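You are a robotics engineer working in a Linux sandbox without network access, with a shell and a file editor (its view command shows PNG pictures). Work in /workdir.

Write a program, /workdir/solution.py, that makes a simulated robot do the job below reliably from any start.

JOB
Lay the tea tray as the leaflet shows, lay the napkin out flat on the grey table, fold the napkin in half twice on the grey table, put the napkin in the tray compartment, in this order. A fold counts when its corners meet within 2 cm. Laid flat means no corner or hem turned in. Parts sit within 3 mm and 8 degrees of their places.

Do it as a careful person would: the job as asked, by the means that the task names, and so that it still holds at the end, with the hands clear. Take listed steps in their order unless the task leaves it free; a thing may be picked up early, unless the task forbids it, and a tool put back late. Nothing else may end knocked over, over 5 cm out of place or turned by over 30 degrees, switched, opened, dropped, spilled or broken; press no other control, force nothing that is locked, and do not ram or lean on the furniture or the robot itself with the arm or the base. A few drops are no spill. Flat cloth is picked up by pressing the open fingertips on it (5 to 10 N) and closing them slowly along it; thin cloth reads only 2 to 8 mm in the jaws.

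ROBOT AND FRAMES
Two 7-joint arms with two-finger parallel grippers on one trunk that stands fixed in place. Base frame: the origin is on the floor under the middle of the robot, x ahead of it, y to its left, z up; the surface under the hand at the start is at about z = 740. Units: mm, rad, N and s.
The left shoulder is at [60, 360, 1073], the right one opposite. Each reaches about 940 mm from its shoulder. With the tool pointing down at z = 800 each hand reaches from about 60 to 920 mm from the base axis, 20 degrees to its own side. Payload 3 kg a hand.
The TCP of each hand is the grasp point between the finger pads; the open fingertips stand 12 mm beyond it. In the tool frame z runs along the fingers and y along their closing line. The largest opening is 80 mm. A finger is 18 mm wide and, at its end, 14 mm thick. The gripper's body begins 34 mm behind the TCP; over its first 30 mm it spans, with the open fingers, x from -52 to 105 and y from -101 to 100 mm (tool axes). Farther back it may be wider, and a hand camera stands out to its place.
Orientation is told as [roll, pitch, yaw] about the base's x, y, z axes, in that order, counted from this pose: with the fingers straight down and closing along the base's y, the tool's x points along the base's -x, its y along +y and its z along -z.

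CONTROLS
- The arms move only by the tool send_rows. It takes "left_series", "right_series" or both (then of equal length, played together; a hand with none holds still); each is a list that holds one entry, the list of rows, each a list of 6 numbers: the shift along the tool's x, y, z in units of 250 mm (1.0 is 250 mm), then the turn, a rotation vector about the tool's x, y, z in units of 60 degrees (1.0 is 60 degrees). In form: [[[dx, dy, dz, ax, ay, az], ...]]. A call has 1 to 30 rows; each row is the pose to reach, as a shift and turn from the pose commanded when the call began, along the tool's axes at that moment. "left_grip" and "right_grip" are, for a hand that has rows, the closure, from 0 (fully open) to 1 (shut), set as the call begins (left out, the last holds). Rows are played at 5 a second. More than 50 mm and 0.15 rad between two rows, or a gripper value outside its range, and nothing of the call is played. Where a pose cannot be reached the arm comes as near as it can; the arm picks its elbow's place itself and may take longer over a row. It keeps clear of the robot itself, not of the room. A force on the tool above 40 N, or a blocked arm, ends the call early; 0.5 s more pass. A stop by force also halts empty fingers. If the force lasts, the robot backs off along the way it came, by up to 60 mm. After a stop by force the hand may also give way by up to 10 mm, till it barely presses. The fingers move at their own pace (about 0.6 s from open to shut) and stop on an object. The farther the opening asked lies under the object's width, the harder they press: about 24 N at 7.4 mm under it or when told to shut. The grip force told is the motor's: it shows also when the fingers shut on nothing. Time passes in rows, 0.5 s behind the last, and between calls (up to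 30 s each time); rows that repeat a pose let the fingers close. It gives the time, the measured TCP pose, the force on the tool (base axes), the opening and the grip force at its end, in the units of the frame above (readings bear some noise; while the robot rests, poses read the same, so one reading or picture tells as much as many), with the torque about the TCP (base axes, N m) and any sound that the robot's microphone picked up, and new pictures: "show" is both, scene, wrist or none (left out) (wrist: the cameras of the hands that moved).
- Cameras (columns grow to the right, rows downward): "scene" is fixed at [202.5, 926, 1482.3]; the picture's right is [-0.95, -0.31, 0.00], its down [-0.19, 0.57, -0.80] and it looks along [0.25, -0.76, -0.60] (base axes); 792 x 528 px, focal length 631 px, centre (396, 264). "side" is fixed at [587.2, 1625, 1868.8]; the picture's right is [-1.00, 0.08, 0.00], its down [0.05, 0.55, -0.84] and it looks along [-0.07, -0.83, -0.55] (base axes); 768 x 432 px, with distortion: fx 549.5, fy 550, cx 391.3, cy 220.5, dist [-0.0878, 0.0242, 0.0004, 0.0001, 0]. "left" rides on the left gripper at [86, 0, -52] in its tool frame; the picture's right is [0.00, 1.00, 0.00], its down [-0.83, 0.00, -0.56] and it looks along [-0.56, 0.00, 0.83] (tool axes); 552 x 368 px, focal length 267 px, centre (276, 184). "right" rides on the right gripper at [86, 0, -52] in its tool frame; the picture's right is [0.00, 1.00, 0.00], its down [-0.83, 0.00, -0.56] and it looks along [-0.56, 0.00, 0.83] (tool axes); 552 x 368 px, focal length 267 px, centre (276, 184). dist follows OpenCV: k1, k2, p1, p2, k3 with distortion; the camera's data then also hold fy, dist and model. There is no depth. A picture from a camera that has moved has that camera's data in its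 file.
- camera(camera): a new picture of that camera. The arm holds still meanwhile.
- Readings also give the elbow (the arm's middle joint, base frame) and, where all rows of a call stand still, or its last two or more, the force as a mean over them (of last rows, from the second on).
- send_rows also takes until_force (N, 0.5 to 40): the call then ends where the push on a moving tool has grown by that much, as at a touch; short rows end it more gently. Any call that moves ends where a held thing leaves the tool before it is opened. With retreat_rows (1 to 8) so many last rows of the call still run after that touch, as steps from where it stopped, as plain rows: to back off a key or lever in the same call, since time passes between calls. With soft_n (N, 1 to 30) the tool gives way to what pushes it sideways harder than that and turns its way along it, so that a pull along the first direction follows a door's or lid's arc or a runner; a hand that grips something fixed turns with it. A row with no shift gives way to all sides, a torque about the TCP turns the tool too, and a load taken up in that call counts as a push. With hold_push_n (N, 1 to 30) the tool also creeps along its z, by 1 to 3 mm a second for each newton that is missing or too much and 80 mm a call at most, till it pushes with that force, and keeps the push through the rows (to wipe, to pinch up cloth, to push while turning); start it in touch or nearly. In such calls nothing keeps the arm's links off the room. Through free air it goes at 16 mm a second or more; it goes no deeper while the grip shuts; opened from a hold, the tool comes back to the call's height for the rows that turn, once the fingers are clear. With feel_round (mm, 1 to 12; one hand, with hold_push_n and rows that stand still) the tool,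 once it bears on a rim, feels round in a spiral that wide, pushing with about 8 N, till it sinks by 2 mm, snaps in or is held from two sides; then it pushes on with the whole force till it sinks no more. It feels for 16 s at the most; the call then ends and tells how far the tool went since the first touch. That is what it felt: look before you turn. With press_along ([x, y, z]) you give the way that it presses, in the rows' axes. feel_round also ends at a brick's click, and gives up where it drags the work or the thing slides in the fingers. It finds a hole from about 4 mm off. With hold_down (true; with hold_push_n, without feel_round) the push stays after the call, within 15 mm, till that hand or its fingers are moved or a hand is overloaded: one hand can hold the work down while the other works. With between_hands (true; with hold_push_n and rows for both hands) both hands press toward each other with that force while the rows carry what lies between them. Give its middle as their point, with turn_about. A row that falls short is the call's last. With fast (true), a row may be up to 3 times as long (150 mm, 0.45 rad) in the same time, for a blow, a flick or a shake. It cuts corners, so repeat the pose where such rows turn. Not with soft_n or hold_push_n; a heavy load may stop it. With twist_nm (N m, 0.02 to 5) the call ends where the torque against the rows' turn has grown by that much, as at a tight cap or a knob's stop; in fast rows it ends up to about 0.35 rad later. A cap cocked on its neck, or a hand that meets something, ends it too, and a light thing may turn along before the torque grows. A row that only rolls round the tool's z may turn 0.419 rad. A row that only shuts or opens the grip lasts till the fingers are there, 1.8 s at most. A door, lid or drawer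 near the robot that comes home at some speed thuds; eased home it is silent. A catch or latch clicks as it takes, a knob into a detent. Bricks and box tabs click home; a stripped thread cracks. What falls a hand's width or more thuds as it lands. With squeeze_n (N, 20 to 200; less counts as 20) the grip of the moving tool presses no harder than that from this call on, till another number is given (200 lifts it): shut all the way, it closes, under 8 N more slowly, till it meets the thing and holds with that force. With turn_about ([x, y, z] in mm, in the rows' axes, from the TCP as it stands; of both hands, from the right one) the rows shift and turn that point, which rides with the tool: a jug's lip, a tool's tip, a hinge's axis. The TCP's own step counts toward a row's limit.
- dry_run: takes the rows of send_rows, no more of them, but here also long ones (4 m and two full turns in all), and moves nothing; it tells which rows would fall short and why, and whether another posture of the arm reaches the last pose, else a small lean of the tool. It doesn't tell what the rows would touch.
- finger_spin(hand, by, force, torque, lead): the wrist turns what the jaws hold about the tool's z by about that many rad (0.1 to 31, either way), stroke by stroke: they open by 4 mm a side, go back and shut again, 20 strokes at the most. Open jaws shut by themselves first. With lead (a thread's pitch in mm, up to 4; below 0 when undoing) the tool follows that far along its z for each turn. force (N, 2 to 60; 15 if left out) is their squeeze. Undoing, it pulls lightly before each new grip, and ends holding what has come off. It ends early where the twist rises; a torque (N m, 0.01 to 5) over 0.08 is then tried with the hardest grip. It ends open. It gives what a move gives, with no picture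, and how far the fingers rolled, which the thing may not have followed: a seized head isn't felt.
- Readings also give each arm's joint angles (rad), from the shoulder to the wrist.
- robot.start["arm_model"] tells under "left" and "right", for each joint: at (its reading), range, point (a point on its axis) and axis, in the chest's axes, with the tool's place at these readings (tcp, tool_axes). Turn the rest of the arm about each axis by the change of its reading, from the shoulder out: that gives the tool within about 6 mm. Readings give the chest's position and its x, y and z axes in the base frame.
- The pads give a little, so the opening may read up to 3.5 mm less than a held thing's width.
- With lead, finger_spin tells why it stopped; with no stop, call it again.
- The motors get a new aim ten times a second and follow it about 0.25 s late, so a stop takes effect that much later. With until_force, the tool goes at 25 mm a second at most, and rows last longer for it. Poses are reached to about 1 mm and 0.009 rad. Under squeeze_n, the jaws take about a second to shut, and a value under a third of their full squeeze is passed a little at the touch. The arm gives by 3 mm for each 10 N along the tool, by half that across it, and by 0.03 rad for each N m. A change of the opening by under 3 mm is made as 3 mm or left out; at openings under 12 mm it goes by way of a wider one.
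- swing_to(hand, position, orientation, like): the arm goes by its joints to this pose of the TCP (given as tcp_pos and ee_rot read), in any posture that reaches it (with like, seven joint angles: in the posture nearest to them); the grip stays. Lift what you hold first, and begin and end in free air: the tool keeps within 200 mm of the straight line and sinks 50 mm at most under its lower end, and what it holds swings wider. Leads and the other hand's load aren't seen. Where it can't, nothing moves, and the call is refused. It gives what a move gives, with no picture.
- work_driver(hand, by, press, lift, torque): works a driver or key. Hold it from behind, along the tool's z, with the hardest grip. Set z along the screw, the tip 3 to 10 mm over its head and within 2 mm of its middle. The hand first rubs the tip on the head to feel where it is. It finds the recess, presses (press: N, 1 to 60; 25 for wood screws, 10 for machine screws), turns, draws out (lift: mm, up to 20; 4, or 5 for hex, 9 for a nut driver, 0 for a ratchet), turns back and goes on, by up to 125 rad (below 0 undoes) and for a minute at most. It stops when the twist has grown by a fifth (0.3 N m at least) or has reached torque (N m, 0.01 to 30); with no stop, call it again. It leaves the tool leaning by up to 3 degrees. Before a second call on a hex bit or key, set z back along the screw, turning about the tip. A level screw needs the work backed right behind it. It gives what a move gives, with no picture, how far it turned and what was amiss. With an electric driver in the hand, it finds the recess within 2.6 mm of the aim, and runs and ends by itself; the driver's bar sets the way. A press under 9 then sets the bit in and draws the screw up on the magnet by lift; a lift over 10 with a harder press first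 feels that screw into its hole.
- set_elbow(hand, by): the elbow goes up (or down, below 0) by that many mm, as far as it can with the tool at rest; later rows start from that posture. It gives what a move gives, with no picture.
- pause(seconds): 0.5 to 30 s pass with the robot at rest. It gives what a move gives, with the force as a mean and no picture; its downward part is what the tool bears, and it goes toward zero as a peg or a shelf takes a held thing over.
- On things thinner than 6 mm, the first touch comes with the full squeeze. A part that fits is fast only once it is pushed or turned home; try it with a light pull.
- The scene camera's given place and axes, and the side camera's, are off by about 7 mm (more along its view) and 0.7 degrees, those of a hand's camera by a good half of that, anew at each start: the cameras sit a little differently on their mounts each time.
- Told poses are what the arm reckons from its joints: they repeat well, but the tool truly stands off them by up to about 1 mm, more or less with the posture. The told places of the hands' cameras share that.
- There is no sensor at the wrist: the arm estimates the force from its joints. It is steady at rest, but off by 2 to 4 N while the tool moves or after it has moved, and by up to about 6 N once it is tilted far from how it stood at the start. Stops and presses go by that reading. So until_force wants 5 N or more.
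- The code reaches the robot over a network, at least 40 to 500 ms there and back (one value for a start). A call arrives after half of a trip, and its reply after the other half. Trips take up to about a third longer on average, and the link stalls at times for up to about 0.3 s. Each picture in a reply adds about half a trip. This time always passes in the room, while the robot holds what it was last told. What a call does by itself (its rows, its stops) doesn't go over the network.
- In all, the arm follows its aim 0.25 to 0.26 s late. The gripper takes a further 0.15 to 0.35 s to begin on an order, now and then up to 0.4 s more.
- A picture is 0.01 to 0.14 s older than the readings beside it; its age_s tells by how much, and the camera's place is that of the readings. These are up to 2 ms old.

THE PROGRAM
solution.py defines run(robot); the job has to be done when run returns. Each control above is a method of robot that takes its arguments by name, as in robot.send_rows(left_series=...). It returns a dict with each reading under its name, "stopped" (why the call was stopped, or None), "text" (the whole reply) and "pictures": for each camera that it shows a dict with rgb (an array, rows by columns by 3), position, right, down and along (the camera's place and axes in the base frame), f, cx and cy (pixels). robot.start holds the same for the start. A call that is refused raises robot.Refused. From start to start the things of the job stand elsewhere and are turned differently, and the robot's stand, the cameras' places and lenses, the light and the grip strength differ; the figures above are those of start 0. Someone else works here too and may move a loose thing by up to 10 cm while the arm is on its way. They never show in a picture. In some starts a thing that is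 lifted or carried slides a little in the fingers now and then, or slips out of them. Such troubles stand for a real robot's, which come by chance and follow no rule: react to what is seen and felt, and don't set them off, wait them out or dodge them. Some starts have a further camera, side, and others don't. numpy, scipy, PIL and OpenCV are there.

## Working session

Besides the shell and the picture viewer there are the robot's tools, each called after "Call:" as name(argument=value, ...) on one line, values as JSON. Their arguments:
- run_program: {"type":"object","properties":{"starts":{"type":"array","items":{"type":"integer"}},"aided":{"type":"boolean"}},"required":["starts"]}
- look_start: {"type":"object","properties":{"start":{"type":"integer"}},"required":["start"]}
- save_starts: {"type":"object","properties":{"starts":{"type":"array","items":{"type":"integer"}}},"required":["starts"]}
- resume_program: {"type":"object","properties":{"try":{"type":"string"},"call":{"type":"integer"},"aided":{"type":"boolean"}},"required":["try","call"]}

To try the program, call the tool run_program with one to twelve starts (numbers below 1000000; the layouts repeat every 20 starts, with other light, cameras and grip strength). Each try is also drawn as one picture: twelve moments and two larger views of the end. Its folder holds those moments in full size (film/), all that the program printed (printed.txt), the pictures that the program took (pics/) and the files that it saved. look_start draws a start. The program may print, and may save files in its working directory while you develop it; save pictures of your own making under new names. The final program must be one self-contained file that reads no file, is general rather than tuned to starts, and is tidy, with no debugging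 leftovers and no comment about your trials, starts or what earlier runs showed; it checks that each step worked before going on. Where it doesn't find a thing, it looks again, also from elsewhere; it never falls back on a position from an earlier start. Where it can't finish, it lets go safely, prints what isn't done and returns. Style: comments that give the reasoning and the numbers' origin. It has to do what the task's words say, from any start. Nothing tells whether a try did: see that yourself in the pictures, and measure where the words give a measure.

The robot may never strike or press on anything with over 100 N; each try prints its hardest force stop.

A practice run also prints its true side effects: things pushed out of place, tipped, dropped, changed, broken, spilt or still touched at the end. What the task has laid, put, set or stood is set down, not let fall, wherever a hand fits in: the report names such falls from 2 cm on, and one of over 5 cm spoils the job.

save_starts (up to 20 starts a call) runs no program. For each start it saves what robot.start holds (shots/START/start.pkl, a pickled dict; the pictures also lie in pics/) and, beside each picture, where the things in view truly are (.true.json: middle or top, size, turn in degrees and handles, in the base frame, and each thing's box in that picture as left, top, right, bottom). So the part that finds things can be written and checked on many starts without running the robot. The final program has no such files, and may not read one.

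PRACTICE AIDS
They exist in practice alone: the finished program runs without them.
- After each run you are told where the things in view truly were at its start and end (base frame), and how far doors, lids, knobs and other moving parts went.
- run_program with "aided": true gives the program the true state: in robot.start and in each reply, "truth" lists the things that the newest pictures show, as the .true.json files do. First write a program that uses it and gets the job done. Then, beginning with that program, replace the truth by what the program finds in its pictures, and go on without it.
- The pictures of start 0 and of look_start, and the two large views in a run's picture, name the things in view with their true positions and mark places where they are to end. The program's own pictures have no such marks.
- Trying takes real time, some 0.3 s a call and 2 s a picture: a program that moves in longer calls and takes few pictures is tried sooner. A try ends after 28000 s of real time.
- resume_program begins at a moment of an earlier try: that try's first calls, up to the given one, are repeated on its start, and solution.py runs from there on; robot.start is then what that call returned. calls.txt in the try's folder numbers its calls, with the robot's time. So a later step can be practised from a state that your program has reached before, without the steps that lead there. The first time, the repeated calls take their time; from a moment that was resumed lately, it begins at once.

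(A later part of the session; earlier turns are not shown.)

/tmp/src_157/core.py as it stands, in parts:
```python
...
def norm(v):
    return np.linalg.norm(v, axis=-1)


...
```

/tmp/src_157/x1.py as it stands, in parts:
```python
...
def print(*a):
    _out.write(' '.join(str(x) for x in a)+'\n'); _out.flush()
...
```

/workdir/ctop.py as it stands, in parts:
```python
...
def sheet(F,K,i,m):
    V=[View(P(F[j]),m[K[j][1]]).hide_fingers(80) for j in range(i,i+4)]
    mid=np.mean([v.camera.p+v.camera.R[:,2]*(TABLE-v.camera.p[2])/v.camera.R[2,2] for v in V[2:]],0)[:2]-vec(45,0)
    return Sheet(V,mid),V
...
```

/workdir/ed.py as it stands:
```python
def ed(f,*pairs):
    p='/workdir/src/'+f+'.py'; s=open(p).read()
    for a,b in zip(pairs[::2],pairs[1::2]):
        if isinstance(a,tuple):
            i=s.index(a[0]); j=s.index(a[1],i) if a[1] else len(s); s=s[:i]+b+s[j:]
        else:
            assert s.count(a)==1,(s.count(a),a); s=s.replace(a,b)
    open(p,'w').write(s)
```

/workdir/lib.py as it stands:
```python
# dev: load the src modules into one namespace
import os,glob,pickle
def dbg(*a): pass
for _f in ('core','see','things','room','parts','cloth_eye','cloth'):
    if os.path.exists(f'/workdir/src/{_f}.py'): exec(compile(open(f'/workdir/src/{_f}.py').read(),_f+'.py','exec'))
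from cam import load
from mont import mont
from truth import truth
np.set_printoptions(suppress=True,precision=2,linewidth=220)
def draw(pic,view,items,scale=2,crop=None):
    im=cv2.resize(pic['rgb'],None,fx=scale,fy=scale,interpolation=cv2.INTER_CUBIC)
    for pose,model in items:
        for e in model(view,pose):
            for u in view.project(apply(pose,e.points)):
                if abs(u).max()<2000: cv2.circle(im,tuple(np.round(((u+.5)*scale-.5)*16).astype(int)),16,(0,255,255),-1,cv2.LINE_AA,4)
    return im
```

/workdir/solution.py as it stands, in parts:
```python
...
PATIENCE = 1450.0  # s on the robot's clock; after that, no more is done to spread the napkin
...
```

Call:
run_program(starts=[140,144,147,148,149,151,153,154,155,157], aided=false)

```text
start 140: the program ran to its end; ended at 862 s after 535 calls; force stops 0; side effects: none; picture: runs/158_start140/film.png
truly, at the start (base frame, mm): tea tray middle [492.0, -179.0, 752.0], turned -89.0 degrees; clay teapot middle [611.0, 401.0, 779.0], turned -172.0 degrees; tea infuser middle [497.0, 479.0, 773.0], turned -85.0 degrees; teapot lid middle [504.0, 396.0, 763.0], turned -85.0 degrees; cup saucer middle [372.0, 362.0, 754.0], turned -96.0 degrees; tea cup middle [591.0, 510.0, 769.0], turned 15.0 degrees; napkin middle [588.0, 83.0, 757.0], its own corners [[500.0, 80.0, 741.0], [551.0, 176.0, 741.0], [639.0, 157.0, 741.0], [620.0, -52.0, 741.0]], 27% lying open; grey table top [635.0, 58.0, 740.0], turned 90.0 degrees; tray compartment top [437.0, -179.0, 748.0], turned -89.0 degrees; leaflet middle [835.0, 147.0, 873.0], turned -86.0 degrees; white parts board middle [515.0, 439.0, 744.0], turned -85.0 degrees
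truly, at the end (base frame, mm): tea tray middle [492.0, -179.0, 752.0], turned -89.0 degrees; clay teapot middle [594.0, -133.0, 779.0], turned -88.0 degrees; tea infuser middle [595.0, -132.0, 795.0], turned -165.0 degrees; teapot lid middle [595.0, -131.0, 828.0], turned 178.0 degrees; cup saucer middle [597.0, -250.0, 756.0], turned -145.0 degrees; tea cup middle [598.0, -250.0, 776.0], turned -94.0 degrees; napkin middle [436.0, -175.0, 751.0], its own corners [[517.0, -101.0, 749.0], [517.0, -99.0, 754.0], [521.0, -116.0, 753.0], [516.0, -108.0, 749.0]], 26% lying open; grey table top [635.0, 58.0, 740.0], turned 90.0 degrees; tray compartment top [437.0, -179.0, 748.0], turned -89.0 degrees; white parts board middle [515.0, 439.0, 744.0], turned -85.0 degrees
truly, parts that move: pizza box left lid wing turns from 90 (shut) to 0 (open) degrees: 0 at the start, 0 to 0 on the way, 0 at the end; pizza box left back ear turns from 90 (shut) to 0 (open) degrees: 0 at the start, 0 to 0 on the way, 0 at the end; pizza box left front ear turns from 90 (shut) to 0 (open) degrees: 0 at the start, 0 to 0 on the way, 0 at the end

start 144: the program ran to its end; ended at 943 s after 535 calls; force stops 0; side effects: none; picture: runs/158_start144/film.png
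truly, at the start (base frame, mm): tea tray middle [487.0, -267.0, 752.0], turned -155.0 degrees; clay teapot middle [574.0, 445.0, 779.0], turned -70.0 degrees; tea infuser middle [434.0, 510.0, 773.0], turned -89.0 degrees; teapot lid middle [435.0, 426.0, 763.0], turned -89.0 degrees; cup saucer middle [319.0, 388.0, 756.0], turned 29.0 degrees; tea cup middle [351.0, 514.0, 769.0], turned -89.0 degrees; napkin middle [508.0, 66.0, 761.0], its own corners [[414.0, 42.0, 741.0], [453.0, 141.0, 741.0], [524.0, 125.0, 743.0], [541.0, -47.0, 741.0]], 28% lying open; grey table top [585.0, 58.0, 740.0], turned 90.0 degrees; tray compartment top [464.0, -217.0, 748.0], turned -155.0 degrees; leaflet middle [809.0, 93.0, 873.0], turned -90.0 degrees; white parts board middle [449.0, 469.0, 744.0], turned -89.0 degrees
truly, at the end (base frame, mm): tea tray middle [487.0, -267.0, 752.0], turned -155.0 degrees; clay teapot middle [571.0, -343.0, 779.0], turned -155.0 degrees; tea infuser middle [573.0, -342.0, 795.0], turned 150.0 degrees; teapot lid middle [574.0, -342.0, 828.0], turned 154.0 degrees; cup saucer middle [467.0, -393.0, 756.0], turned -6.0 degrees; tea cup middle [468.0, -393.0, 776.0], turned 95.0 degrees; napkin middle [456.0, -231.0, 754.0], its own corners [[501.0, -140.0, 749.0], [495.0, -142.0, 751.0], [483.0, -138.0, 754.0], [492.0, -127.0, 749.0]], 24% lying open; grey table top [585.0, 58.0, 740.0], turned 90.0 degrees; tray compartment top [464.0, -217.0, 748.0], turned -155.0 degrees; white parts board middle [449.0, 469.0, 744.0], turned -89.0 degrees
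truly, parts that move: pizza box left lid wing turns from 90 (shut) to 0 (open) degrees: 0 at the start, 0 to 0 on the way, 0 at the end; pizza box left back ear turns from 90 (shut) to 0 (open) degrees: 0 at the start, 0 to 0 on the way, 0 at the end; pizza box left front ear turns from 90 (shut) to 0 (open) degrees: 0 at the start, 0 to 0 on the way, 0 at the end; pizza box lid turns from 90 (shut) to 0 (open) degrees: 0 at the start, 0 to 0 on the way, 0 at the end
Not done exactly: the napkin does not lie neatly in the compartment

start 147: the program ran to its end; ended at 934 s after 583 calls; force stops 0; side effects: none; picture: runs/158_start147/film.png
truly, at the start (base frame, mm): tea tray middle [424.0, -111.0, 752.0], turned 0.0 degrees; clay teapot middle [549.0, 509.0, 779.0], turned 75.0 degrees; tea infuser middle [470.0, 407.0, 773.0], turned 103.0 degrees; teapot lid middle [398.0, 429.0, 763.0], turned -111.0 degrees; cup saucer middle [320.0, 457.0, 756.0], turned -111.0 degrees; tea cup middle [325.0, 556.0, 769.0], turned -178.0 degrees; napkin middle [521.0, 91.0, 763.0], its own corners [[422.0, 74.0, 741.0], [471.0, 165.0, 741.0], [547.0, 147.0, 742.0], [569.0, -15.0, 745.0]], 24% lying open; grey table top [585.0, 108.0, 740.0], turned 90.0 degrees; tray compartment top [424.0, -166.0, 748.0], turned 0.0 degrees; leaflet middle [743.0, 181.0, 873.0], turned -86.0 degrees; white parts board middle [427.0, 463.0, 744.0], turned -111.0 degrees
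truly, at the end (base frame, mm): tea tray middle [424.0, -111.0, 752.0], turned 0.0 degrees; clay teapot middle [382.0, -5.0, 779.0], turned 2.0 degrees; tea infuser middle [382.0, -4.0, 795.0], turned 93.0 degrees; teapot lid middle [382.0, -3.0, 828.0], turned 175.0 degrees; cup saucer middle [498.0, -6.0, 756.0], turned 11.0 degrees; tea cup middle [498.0, -6.0, 776.0], turned 9.0 degrees; napkin middle [404.0, -164.0, 757.0], its own corners [[344.0, -247.0, 751.0], [351.0, -246.0, 753.0], [344.0, -239.0, 754.0], [353.0, -205.0, 749.0]], 22% lying open; grey table top [585.0, 108.0, 740.0], turned 90.0 degrees; tray compartment top [425.0, -166.0, 748.0], turned 0.0 degrees; white parts board middle [427.0, 461.0, 744.0], turned -111.0 degrees; leaflet middle [743.0, 181.0, 873.0], turned -86.0 degrees
truly, parts that move: pizza box left lid wing turns from 90 (shut) to 0 (open) degrees: 0 at the start, 0 to 0 on the way, 0 at the end; pizza box left back ear turns from 90 (shut) to 0 (open) degrees: 0 at the start, 0 to 0 on the way, 0 at the end; pizza box lid turns from 90 (shut) to 0 (open) degrees: 0 at the start, 0 to 0 on the way, 0 at the end; pizza box left side turns from 90 (shut) to 0 (open) degrees: 0 at the start, 0 to 0 on the way, 0 at the end

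start 148: the program ran to its end; ended at 890 s after 549 calls; force stops 0; side effects: none; picture: runs/158_start148/film.png
truly, at the start (base frame, mm): tea tray middle [464.0, -320.0, 752.0], turned -3.0 degrees; clay teapot middle [594.0, 345.0, 779.0], turned 176.0 degrees; tea infuser middle [494.0, 237.0, 773.0], turned -77.0 degrees; teapot lid middle [589.0, 235.0, 763.0], turned 156.0 degrees; cup saucer middle [386.0, 255.0, 756.0], turned 158.0 degrees; tea cup middle [415.0, 402.0, 769.0], turned -160.0 degrees; napkin middle [468.0, 31.0, 763.0], its own corners [[393.0, 3.0, 741.0], [431.0, 103.0, 742.0], [495.0, 117.0, 742.0], [518.0, -91.0, 743.0]], 25% lying open; grey table top [585.0, -42.0, 740.0], turned 90.0 degrees; tray compartment top [462.0, -375.0, 748.0], turned -3.0 degrees; leaflet middle [793.0, -50.0, 873.0], turned -94.0 degrees; white parts board middle [492.0, 321.0, 744.0], turned -97.0 degrees
truly, at the end (base frame, mm): tea tray middle [465.0, -320.0, 752.0], turned -3.0 degrees; clay teapot middle [429.0, -215.0, 779.0], turned -4.0 degrees; tea infuser middle [429.0, -215.0, 795.0], turned -150.0 degrees; teapot lid middle [430.0, -214.0, 828.0], turned 82.0 degrees; cup saucer middle [544.0, -220.0, 756.0], turned 86.0 degrees; tea cup middle [544.0, -220.0, 776.0], turned 95.0 degrees; napkin middle [468.0, -376.0, 752.0], its own corners [[391.0, -298.0, 749.0], [398.0, -311.0, 761.0], [402.0, -294.0, 755.0], [396.0, -296.0, 749.0]], 25% lying open; grey table top [585.0, -42.0, 740.0], turned 90.0 degrees; tray compartment top [462.0, -375.0, 748.0], turned -3.0 degrees; white parts board middle [492.0, 321.0, 744.0], turned -97.0 degrees; leaflet middle [793.0, -50.0, 873.0], turned -94.0 degrees
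truly, parts that move: pizza box left lid wing turns from 90 (shut) to 0 (open) degrees: 0 at the start, 0 to 0 on the way, 0 at the end; pizza box lid flap turns from 90 (shut) to 0 (open) degrees: 0 at the start, 0 to 0 on the way, 0 at the end

start 149: the program ran to its end; ended at 1498 s after 914 calls; force stops 15, the hardest at 40 N; side effects: none; picture: runs/158_start149/film.png
truly, at the start (base frame, mm): tea tray middle [555.0, -164.0, 752.0], turned -9.0 degrees; clay teapot middle [640.0, 440.0, 779.0], turned -161.0 degrees; tea infuser middle [505.0, 494.0, 773.0], turned -93.0 degrees; teapot lid middle [504.0, 364.0, 763.0], turned -95.0 degrees; cup saucer middle [394.0, 376.0, 756.0], turned -177.0 degrees; tea cup middle [344.0, 508.0, 761.0], turned 109.0 degrees; napkin middle [533.0, 80.0, 761.0], its own corners [[443.0, 61.0, 741.0], [469.0, 163.0, 741.0], [546.0, 149.0, 742.0], [555.0, -34.0, 749.0]], 26% lying open; grey table top [635.0, 58.0, 740.0], turned 90.0 degrees; tray compartment top [547.0, -218.0, 748.0], turned -9.0 degrees; leaflet middle [827.0, -10.0, 873.0], turned -92.0 degrees; white parts board middle [523.0, 405.0, 744.0], turned -95.0 degrees
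truly, at the end (base frame, mm): tea tray middle [555.0, -164.0, 752.0], turned -9.0 degrees; clay teapot middle [530.0, -54.0, 779.0], turned -12.0 degrees; tea infuser middle [530.0, -55.0, 795.0], turned -143.0 degrees; teapot lid middle [531.0, -55.0, 828.0], turned -155.0 degrees; cup saucer middle [646.0, -72.0, 756.0], turned 178.0 degrees; tea cup middle [646.0, -72.0, 776.0], turned 19.0 degrees; napkin middle [599.0, 216.0, 745.0], its own corners [[712.0, 211.0, 741.0], [727.0, 91.0, 745.0], [459.0, 69.0, 742.0], [517.0, 201.0, 741.0]], 51% lying open; grey table top [635.0, 58.0, 740.0], turned 90.0 degrees; tray compartment top [547.0, -218.0, 748.0], turned -9.0 degrees; white parts board middle [523.0, 403.0, 744.0], turned -95.0 degrees
truly, parts that move: pizza box left lid wing turns from 90 (shut) to 0 (open) degrees: 0 at the start, 0 to 0 on the way, 0 at the end
Not done, nor what comes after it: the napkin does not lie flat

start 151: the program ran to its end; ended at 1747 s after 908 calls; force stops 2, the hardest at 40 N; side effects: none; picture: runs/158_start151/film.png
truly, at the start (base frame, mm): tea tray middle [508.0, -183.0, 752.0], turned 118.0 degrees; clay teapot middle [625.0, 332.0, 777.0], turned 77.0 degrees; tea infuser middle [584.0, 501.0, 773.0], turned -174.0 degrees; teapot lid middle [458.0, 317.0, 761.0], turned -103.0 degrees; cup saucer middle [379.0, 373.0, 756.0], turned -90.0 degrees; tea cup middle [367.0, 499.0, 769.0], turned -32.0 degrees; napkin middle [575.0, 106.0, 763.0], its own corners [[494.0, 90.0, 741.0], [553.0, 167.0, 742.0], [643.0, 160.0, 741.0], [620.0, -22.0, 741.0]], 25% lying open; grey table top [635.0, 58.0, 740.0], turned 90.0 degrees; tray compartment top [557.0, -157.0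, 748.0], turned 118.0 degrees; white parts board middle [477.0, 417.0, 744.0], turned -90.0 degrees; leaflet middle [844.0, -5.0, 873.0], turned -87.0 degrees
truly, at the end (base frame, mm): tea tray middle [508.0, -182.0, 752.0], turned 118.0 degrees; clay teapot middle [437.0, -268.0, 779.0], turned 120.0 degrees; tea infuser middle [437.0, -267.0, 795.0], turned 84.0 degrees; teapot lid middle [437.0, -267.0, 828.0], turned -134.0 degrees; cup saucer middle [382.0, -167.0, 756.0], turned -170.0 degrees; tea cup middle [382.0, -168.0, 776.0], turned -136.0 degrees; napkin middle [554.0, -152.0, 753.0], its own corners [[583.0, -47.0, 749.0], [580.0, -50.0, 750.0], [575.0, -46.0, 749.0], [590.0, -54.0, 753.0]], 24% lying open; grey table top [635.0, 58.0, 740.0], turned 90.0 degrees; tray compartment top [557.0, -156.0, 748.0], turned 118.0 degrees; white parts board middle [477.0, 416.0, 744.0], turned -90.0 degrees

start 153: the program ran to its end; ended at 973 s after 522 calls; force stops 1, the hardest at 40 N; side effects: none; picture: runs/158_start153/film.png
truly, at the start (base frame, mm): tea tray middle [512.0, -479.0, 752.0], turned 5.0 degrees; clay teapot middle [593.0, 273.0, 776.0], turned 35.0 degrees; tea infuser middle [342.0, 188.0, 773.0], turned 162.0 degrees; teapot lid middle [436.0, 341.0, 761.0], turned -153.0 degrees; cup saucer middle [319.0, 268.0, 756.0], turned -97.0 degrees; tea cup middle [321.0, 371.0, 763.0], turned -172.0 degrees; napkin middle [526.0, -53.0, 757.0], its own corners [[439.0, -66.0, 741.0], [486.0, 32.0, 741.0], [578.0, 22.0, 747.0], [536.0, -169.0, 741.0]], 26% lying open; grey table top [585.0, -92.0, 740.0], turned 90.0 degrees; tray compartment top [516.0, -534.0, 748.0], turned 5.0 degrees; leaflet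 middle [770.0, -33.0, 873.0], turned -93.0 degrees; white parts board middle [435.0, 242.0, 744.0], turned -95.0 degrees
truly, at the end (base frame, mm): tea tray middle [512.0, -479.0, 752.0], turned 5.0 degrees; clay teapot middle [460.0, -379.0, 779.0], turned 3.0 degrees; tea infuser middle [460.0, -378.0, 795.0], turned 102.0 degrees; teapot lid middle [459.0, -377.0, 828.0], turned 140.0 degrees; cup saucer middle [577.0, -369.0, 756.0], turned -170.0 degrees; tea cup middle [576.0, -369.0, 776.0], turned -107.0 degrees; napkin middle [507.0, -534.0, 754.0], its own corners [[424.0, -461.0, 749.0], [421.0, -480.0, 753.0], [430.0, -467.0, 757.0], [427.0, -462.0, 749.0]], 24% lying open; grey table top [585.0, -92.0, 740.0], turned 90.0 degrees; tray compartment top [516.0, -534.0, 748.0], turned 5.0 degrees; white parts board middle [435.0, 242.0, 744.0], turned -95.0 degrees; leaflet middle [770.0, -33.0, 873.0], turned -93.0 degrees
truly, parts that move: pizza box left lid wing turns from 90 (shut) to 0 (open) degrees: 0 at the start, 0 to 0 on the way, 0 at the end; pizza box lid flap turns from 90 (shut) to 0 (open) degrees: 0 at the start, 0 to 0 on the way, 0 at the end

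start 154: the program ran to its end; ended at 1027 s after 609 calls; force stops 1, the hardest at 40 N; side effects: none; picture: runs/158_start154/film.png
truly, at the start (base frame, mm): tea tray middle [461.0, -254.0, 752.0], turned -140.0 degrees; clay teapot middle [557.0, 378.0, 776.0], turned 45.0 degrees; tea infuser middle [435.0, 451.0, 773.0], turned -4.0 degrees; teapot lid middle [304.0, 462.0, 763.0], turned -14.0 degrees; cup saucer middle [358.0, 382.0, 756.0], turned 85.0 degrees; tea cup middle [306.0, 591.0, 762.0], turned 98.0 degrees; napkin middle [465.0, 148.0, 761.0], its own corners [[376.0, 139.0, 741.0], [393.0, 242.0, 741.0], [484.0, 214.0, 741.0], [492.0, 15.0, 741.0]], 28% lying open; grey table top [585.0, 108.0, 740.0], turned 90.0 degrees; tray compartment top [426.0, -212.0, 748.0], turned -140.0 degrees; leaflet middle [822.0, 89.0, 873.0], turned -90.0 degrees; white parts board middle [437.0, 476.0, 744.0], turned -86.0 degrees
truly, at the end (base frame, mm): tea tray middle [461.0, -254.0, 752.0], turned -140.0 degrees; clay teapot middle [561.0, -307.0, 779.0], turned -140.0 degrees; tea infuser middle [562.0, -308.0, 795.0], turned -120.0 degrees; teapot lid middle [562.0, -308.0, 828.0], turned 178.0 degrees; cup saucer middle [471.0, -382.0, 756.0], turned -36.0 degrees; tea cup middle [471.0, -381.0, 776.0], turned -162.0 degrees; napkin middle [421.0, -225.0, 752.0], its own corners [[525.0, -245.0, 751.0], [521.0, -242.0, 754.0], [526.0, -246.0, 756.0], [513.0, -233.0, 750.0]], 25% lying open; grey table top [585.0, 108.0, 740.0], turned 90.0 degrees; tray compartment top [426.0, -212.0, 748.0], turned -140.0 degrees; white parts board middle [437.0, 476.0, 744.0], turned -86.0 degrees
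truly, parts that move: pizza box left lid wing turns from 90 (shut) to 0 (open) degrees: 0 at the start, 0 to 0 on the way, 0 at the end; pizza box lid turns from 90 (shut) to 0 (open) degrees: 0 at the start, 0 to 0 on the way, 0 at the end

start 155: the program ran to its end; ended at 983 s after 612 calls; force stops 1, the hardest at 40 N; side effects: none; picture: runs/158_start155/film.png
truly, at the start (base frame, mm): tea tray middle [543.0, -220.0, 752.0], turned 27.0 degrees; clay teapot middle [643.0, 421.0, 779.0], turned 1.0 degrees; tea infuser middle [507.0, 497.0, 773.0], turned -94.0 degrees; teapot lid middle [518.0, 345.0, 761.0], turned 13.0 degrees; cup saucer middle [430.0, 351.0, 756.0], turned 11.0 degrees; tea cup middle [414.0, 512.0, 769.0], turned -64.0 degrees; napkin middle [566.0, 38.0, 761.0], its own corners [[479.0, 20.0, 741.0], [519.0, 121.0, 741.0], [591.0, 111.0, 741.0], [595.0, -98.0, 766.0]], 28% lying open; grey table top [635.0, 58.0, 740.0], turned 90.0 degrees; tray compartment top [567.0, -269.0, 748.0], turned 27.0 degrees; leaflet middle [855.0, 0.0, 873.0], turned -94.0 degrees; white parts board middle [525.0, 446.0, 744.0], turned -80.0 degrees
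truly, at the end (base frame, mm): tea tray middle [543.0, -220.0, 752.0], turned 27.0 degrees; clay teapot middle [457.0, -145.0, 779.0], turned 27.0 degrees; tea infuser middle [457.0, -145.0, 795.0], turned -167.0 degrees; teapot lid middle [456.0, -144.0, 828.0], turned -69.0 degrees; cup saucer middle [561.0, -93.0, 756.0], turned -76.0 degrees; tea cup middle [561.0, -93.0, 776.0], turned -137.0 degrees; napkin middle [559.0, -274.0, 752.0], its own corners [[454.0, -238.0, 749.0], [456.0, -243.0, 753.0], [469.0, -223.0, 759.0], [462.0, -237.0, 749.0]], 26% lying open; grey table top [635.0, 58.0, 740.0], turned 90.0 degrees; tray compartment top [567.0, -269.0, 748.0], turned 27.0 degrees; white parts board middle [525.0, 446.0, 744.0], turned -80.0 degrees
truly, parts that move: pizza box left lid wing turns from 90 (shut) to 0 (open) degrees: 0 at the start, 0 to 0 on the way, 0 at the end; pizza box left back ear turns from 90 (shut) to 0 (open) degrees: 0 at the start, 0 to 0 on the way, 0 at the end

start 157: the program ran to its end; ended at 1202 s after 701 calls; force stops 3, the hardest at 40 N; side effects: none; picture: runs/158_start157/film.png
truly, at the start (base frame, mm): tea tray middle [471.0, -337.0, 752.0], turned -73.0 degrees; clay teapot middle [577.0, 449.0, 779.0], turned 123.0 degrees; tea infuser middle [450.0, 445.0, 773.0], turned 44.0 degrees; teapot lid middle [533.0, 282.0, 763.0], turned 82.0 degrees; cup saucer middle [298.0, 273.0, 748.0], turned 162.0 degrees; tea cup middle [340.0, 421.0, 769.0], turned -66.0 degrees; napkin middle [511.0, 36.0, 759.0], its own corners [[425.0, 22.0, 741.0], [467.0, 114.0, 741.0], [571.0, 110.0, 741.0], [547.0, -93.0, 741.0]], 25% lying open; grey table top [585.0, 8.0, 740.0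], turned 90.0 degrees; tray compartment top [419.0, -353.0, 748.0], turned -73.0 degrees; leaflet middle [752.0, 77.0, 873.0], turned -86.0 degrees; white parts board middle [470.0, 365.0, 744.0], turned -86.0 degrees
truly, at the end (base frame, mm): tea tray middle [472.0, -337.0, 752.0], turned -73.0 degrees; clay teapot middle [557.0, -265.0, 779.0], turned -71.0 degrees; tea infuser middle [557.0, -265.0, 795.0], turned -56.0 degrees; teapot lid middle [557.0, -265.0, 828.0], turned -3.0 degrees; cup saucer middle [593.0, -377.0, 756.0], turned 77.0 degrees; tea cup middle [594.0, -377.0, 776.0], turned 151.0 degrees; napkin middle [425.0, -359.0, 753.0], its own corners [[484.0, -279.0, 749.0], [483.0, -282.0, 750.0], [467.0, -263.0, 752.0], [458.0, -248.0, 749.0]], 26% lying open; grey table top [585.0, 8.0, 740.0], turned 90.0 degrees; tray compartment top [419.0, -353.0, 748.0], turned -73.0 degrees; white parts board middle [470.0, 365.0, 744.0], turned -86.0 degrees
truly, parts that move: pizza box left lid wing turns from 90 (shut) to 0 (open) degrees: 0 at the start, 0 to 0 on the way, 0 at the end; pizza box left front ear turns from 90 (shut) to 0 (open) degrees: 0 at the start, 0 to 0 on the way, 0 at the end; pizza box left back ear turns from 90 (shut) to 0 (open) degrees: 0 at the start, 0 to 0 on the way, 0 at the end; pizza box lid flap turns from 90 (shut) to 0 (open) degrees: 0 at the start, 0 to 0 on the way, 0 at the end; pizza box lid turns from 90 (shut) to 0 (open) degrees: 0 at the start, 0 to 0 on the way, 0 at the end
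```

```bash
cd /workdir; python3 - <<'E'
import numpy as np
C={140:[[517,-101,749],[517,-99,754],[521,-116,753],[516,-108,749]],144:[[501,-140,749],[495,-142,751],[483,-138,754],[492,-127,749]],147:[[344,-247,751],[351,-246,753],[344,-239,754],[353,-205,749]],148:[[391,-298,749],[398,-311,761],[402,-294,755],[396,-296,749]],151:[[583,-47,749],[580,-50,750],[575,-46,749],[590,-54,753]],153:[[424,-461,749],[421,-480,753],[430,-467,757],[427,-462,749]],154:[[525,-245,751],[521,-242,754],[526,-246,756],[513,-233,750]],155:[[454,-238,749],[456,-243,753],[469,-223,759],[462,-237,749]],157:[[484,-279,749],[483,-282,750],[467,-263,752],[458,-248,749]]}
for k,c in C.items():
    c=np.array(c,float); d=c[:,None]-c; print(k,'3d %.1f  level %.1f'%(np.linalg.norm(d,axis=-1).max(),np.linalg.norm(d[...,:2],axis=-1).max()))
E
N=6 S=200 timeout 60 python3 ctop.py 158 140 144 147 148 149 151 153 154 155 157
```

```text
140 3d 17.5  level 17.5
144 3d 18.8  level 18.1
147 3d 43.0  level 43.0
148 3d 19.3  level 17.5
151 3d 17.5  level 17.0
153 3d 19.6  level 19.2
154 3d 19.3  level 18.4
155 3d 24.6  level 23.9
157 3d 42.2  level 42.2
140 [288 295] [317 323] [321 330] [165 325] [165 165] [164 165]
144 [324 327] [163 326] [163 167] [166 168] [160 161] [160 162]
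147 [321 328] [323 330] [323 325] [163 329] [165 166] [163 167]
148 [324 329] [325 329] [164 328] [164 164] [162 165] [162 166]
149 [196 296] [208 299] [215 298] [212 323] [235 291] [255 274]
151 [322 326] [324 328] [159 326] [160 164] [161 164] [161 162]
153 [318 318] [324 327] [165 329] [171 171] [166 168] [167 168]
154 [324 330] [325 329] [164 330] [162 165] [163 166] [163 166]
155 [326 329] [327 328] [165 329] [167 169] [167 168] [166 170]
157 [325 328] [164 329] [167 178] [167 170] [166 169] [167 170]
```

View /workdir/v/a.jpg

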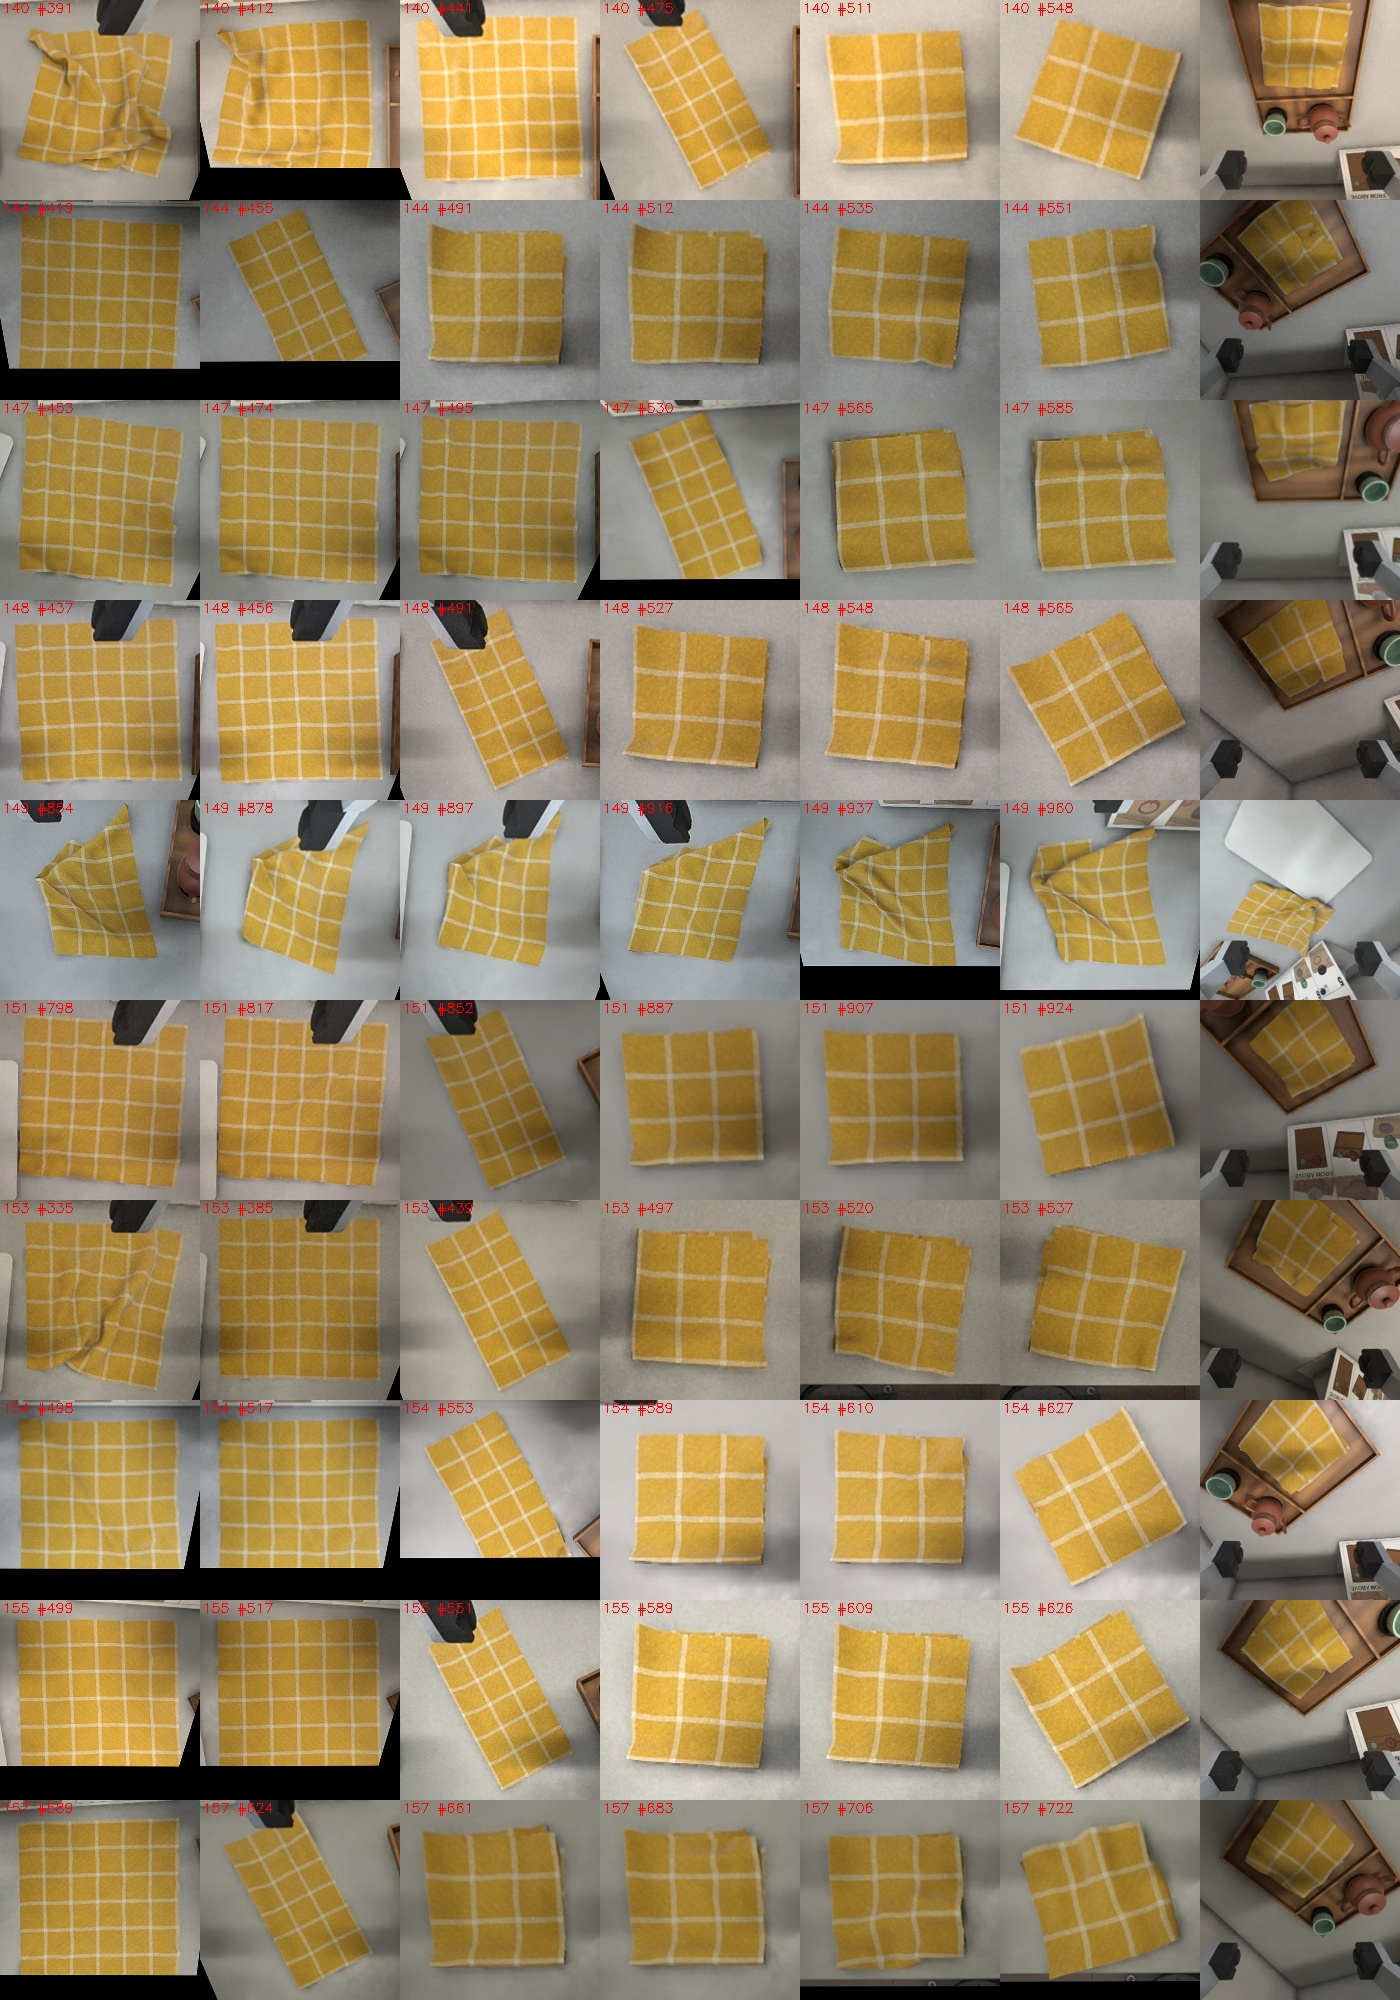

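```bash
cd /workdir; python3 - <<'E'
from ed import ed
ed('cloth','''            if self.room.reading["clock"] > PATIENCE:
''','''            if self.room.reading["clock"] > PATIENCE * (1 if sheet.spread > 0.98 else 3):
''',
"# s on the robot's clock; after that, no more is done to spread the napkin",
"# s on the robot's clock for mending small flaws; a napkin that is not yet open gets three times that")
E
python3 final.py; diff /tmp/clean_158.py solution.py; python3 -c "
import importlib.util as u
s=u.spec_from_file_location('s','solution.py'); m=u.module_from_spec(s); s.loader.exec_module(m); print('imports')"
grep -n "^COMPARTMENT\|^TEAPOT\|^SAUCER\|SEAT" solution.py | head -8 | cut -c1-160
python3 - <<'E'
import numpy as np
D={140:((492,-179,-89),(594,-133,-88),(597,-250)),144:((487,-267,-155),(571,-343,-155),(467,-393)),147:((424,-111,0),(382,-5,2),(498,-6)),148:((465,-320,-3),(429,-215,-4),(544,-220)),149:((555,-164,-9),(530,-54,-12),(646,-72)),151:((508,-182,118),(437,-268,120),(382,-167)),153:((512,-479,5),(460,-379,3),(577,-369)),154:((461,-254,-140),(561,-307,-140),(471,-382)),155:((543,-220,27),(457,-145,27),(561,-93)),157:((472,-337,-73),(557,-265,-71),(593,-377))}
for k,(t,p,s) in D.items():
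    a=np.radians(t[2]); R=np.array([[np.cos(a),np.sin(a)],[-np.sin(a),np.cos(a)]])
    print(k,(R@(np.array(p[:2])-t[:2])).round(1),p[2]-t[2],(R@(np.array(s)-t[:2])).round(1))
E
```

```text
2193 lines; unused: [] long: 0
1517c1517
< PATIENCE = 1450.0  # s on the robot's clock; after that, no more is done to spread the napkin
---
> PATIENCE = 1450.0  # s on the robot's clock for mending small flaws; a napkin that is not yet open gets three times that
1952c1952
<             if self.room.reading["clock"] > PATIENCE:
---
>             if self.room.reading["clock"] > PATIENCE * (1 if sheet.spread > 0.98 else 3):
imports
549:COMPARTMENT_HALF, DIVIDER_Y = vec(113, 100), 52.0
634:TEAPOT = Part("teapot", "clay", CLAY, [
652:SAUCER = Part("saucer", "black", DARK, [
662:SEATS = {TEAPOT: (None, BIG_RING), INFUSER: (TEAPOT, 22 * UP), LID: (INFUSER, 43 * UP),
990:        support, offset = SEATS[part]
1097:        while part := next((part for part in SEATS if part not in self.room.seated), None):
1345:        room, support = self.room, SEATS[part][0]
140 [-44.2 102.8] 1 [ 72.8 103.7]
144 [-44.  104.4] 0 [ 71.4 105.7]
147 [-42. 106.] 2 [ 74. 105.]
148 [-41.4 103. ] -1 [ 73.7 104. ]
149 [-41.9 104.7] -3 [ 75.5 105.1]
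151 [-42.6 103.1] 2 [ 72.4 104.2]
153 [-43.1 104.2] -2 [ 74.3 103.9]
154 [-42.5 104.9] 0 [ 74.6 104.5]
155 [-42.6 105.9] 0 [ 73.7 105. ]
157 [-44.  102.3] 2 [ 73.6 104. ]
```

```bash
cd /workdir; grep -n "^BIG_RING\|SMALL_RING" solution.py | head -2 | cut -c1-160
```

```text
548:BIG_RING, SMALL_RING, COMPARTMENT = vec(-43, 104.1, TRAY_FLOOR), vec(74.2, 104.1, TRAY_FLOOR), vec(0, -55, TRAY_FLOOR)
559:    for (centre, radius), side in itertools.product(((BIG_RING, 30.3), (SMALL_RING, 24.25)), (-1, 1)):
```

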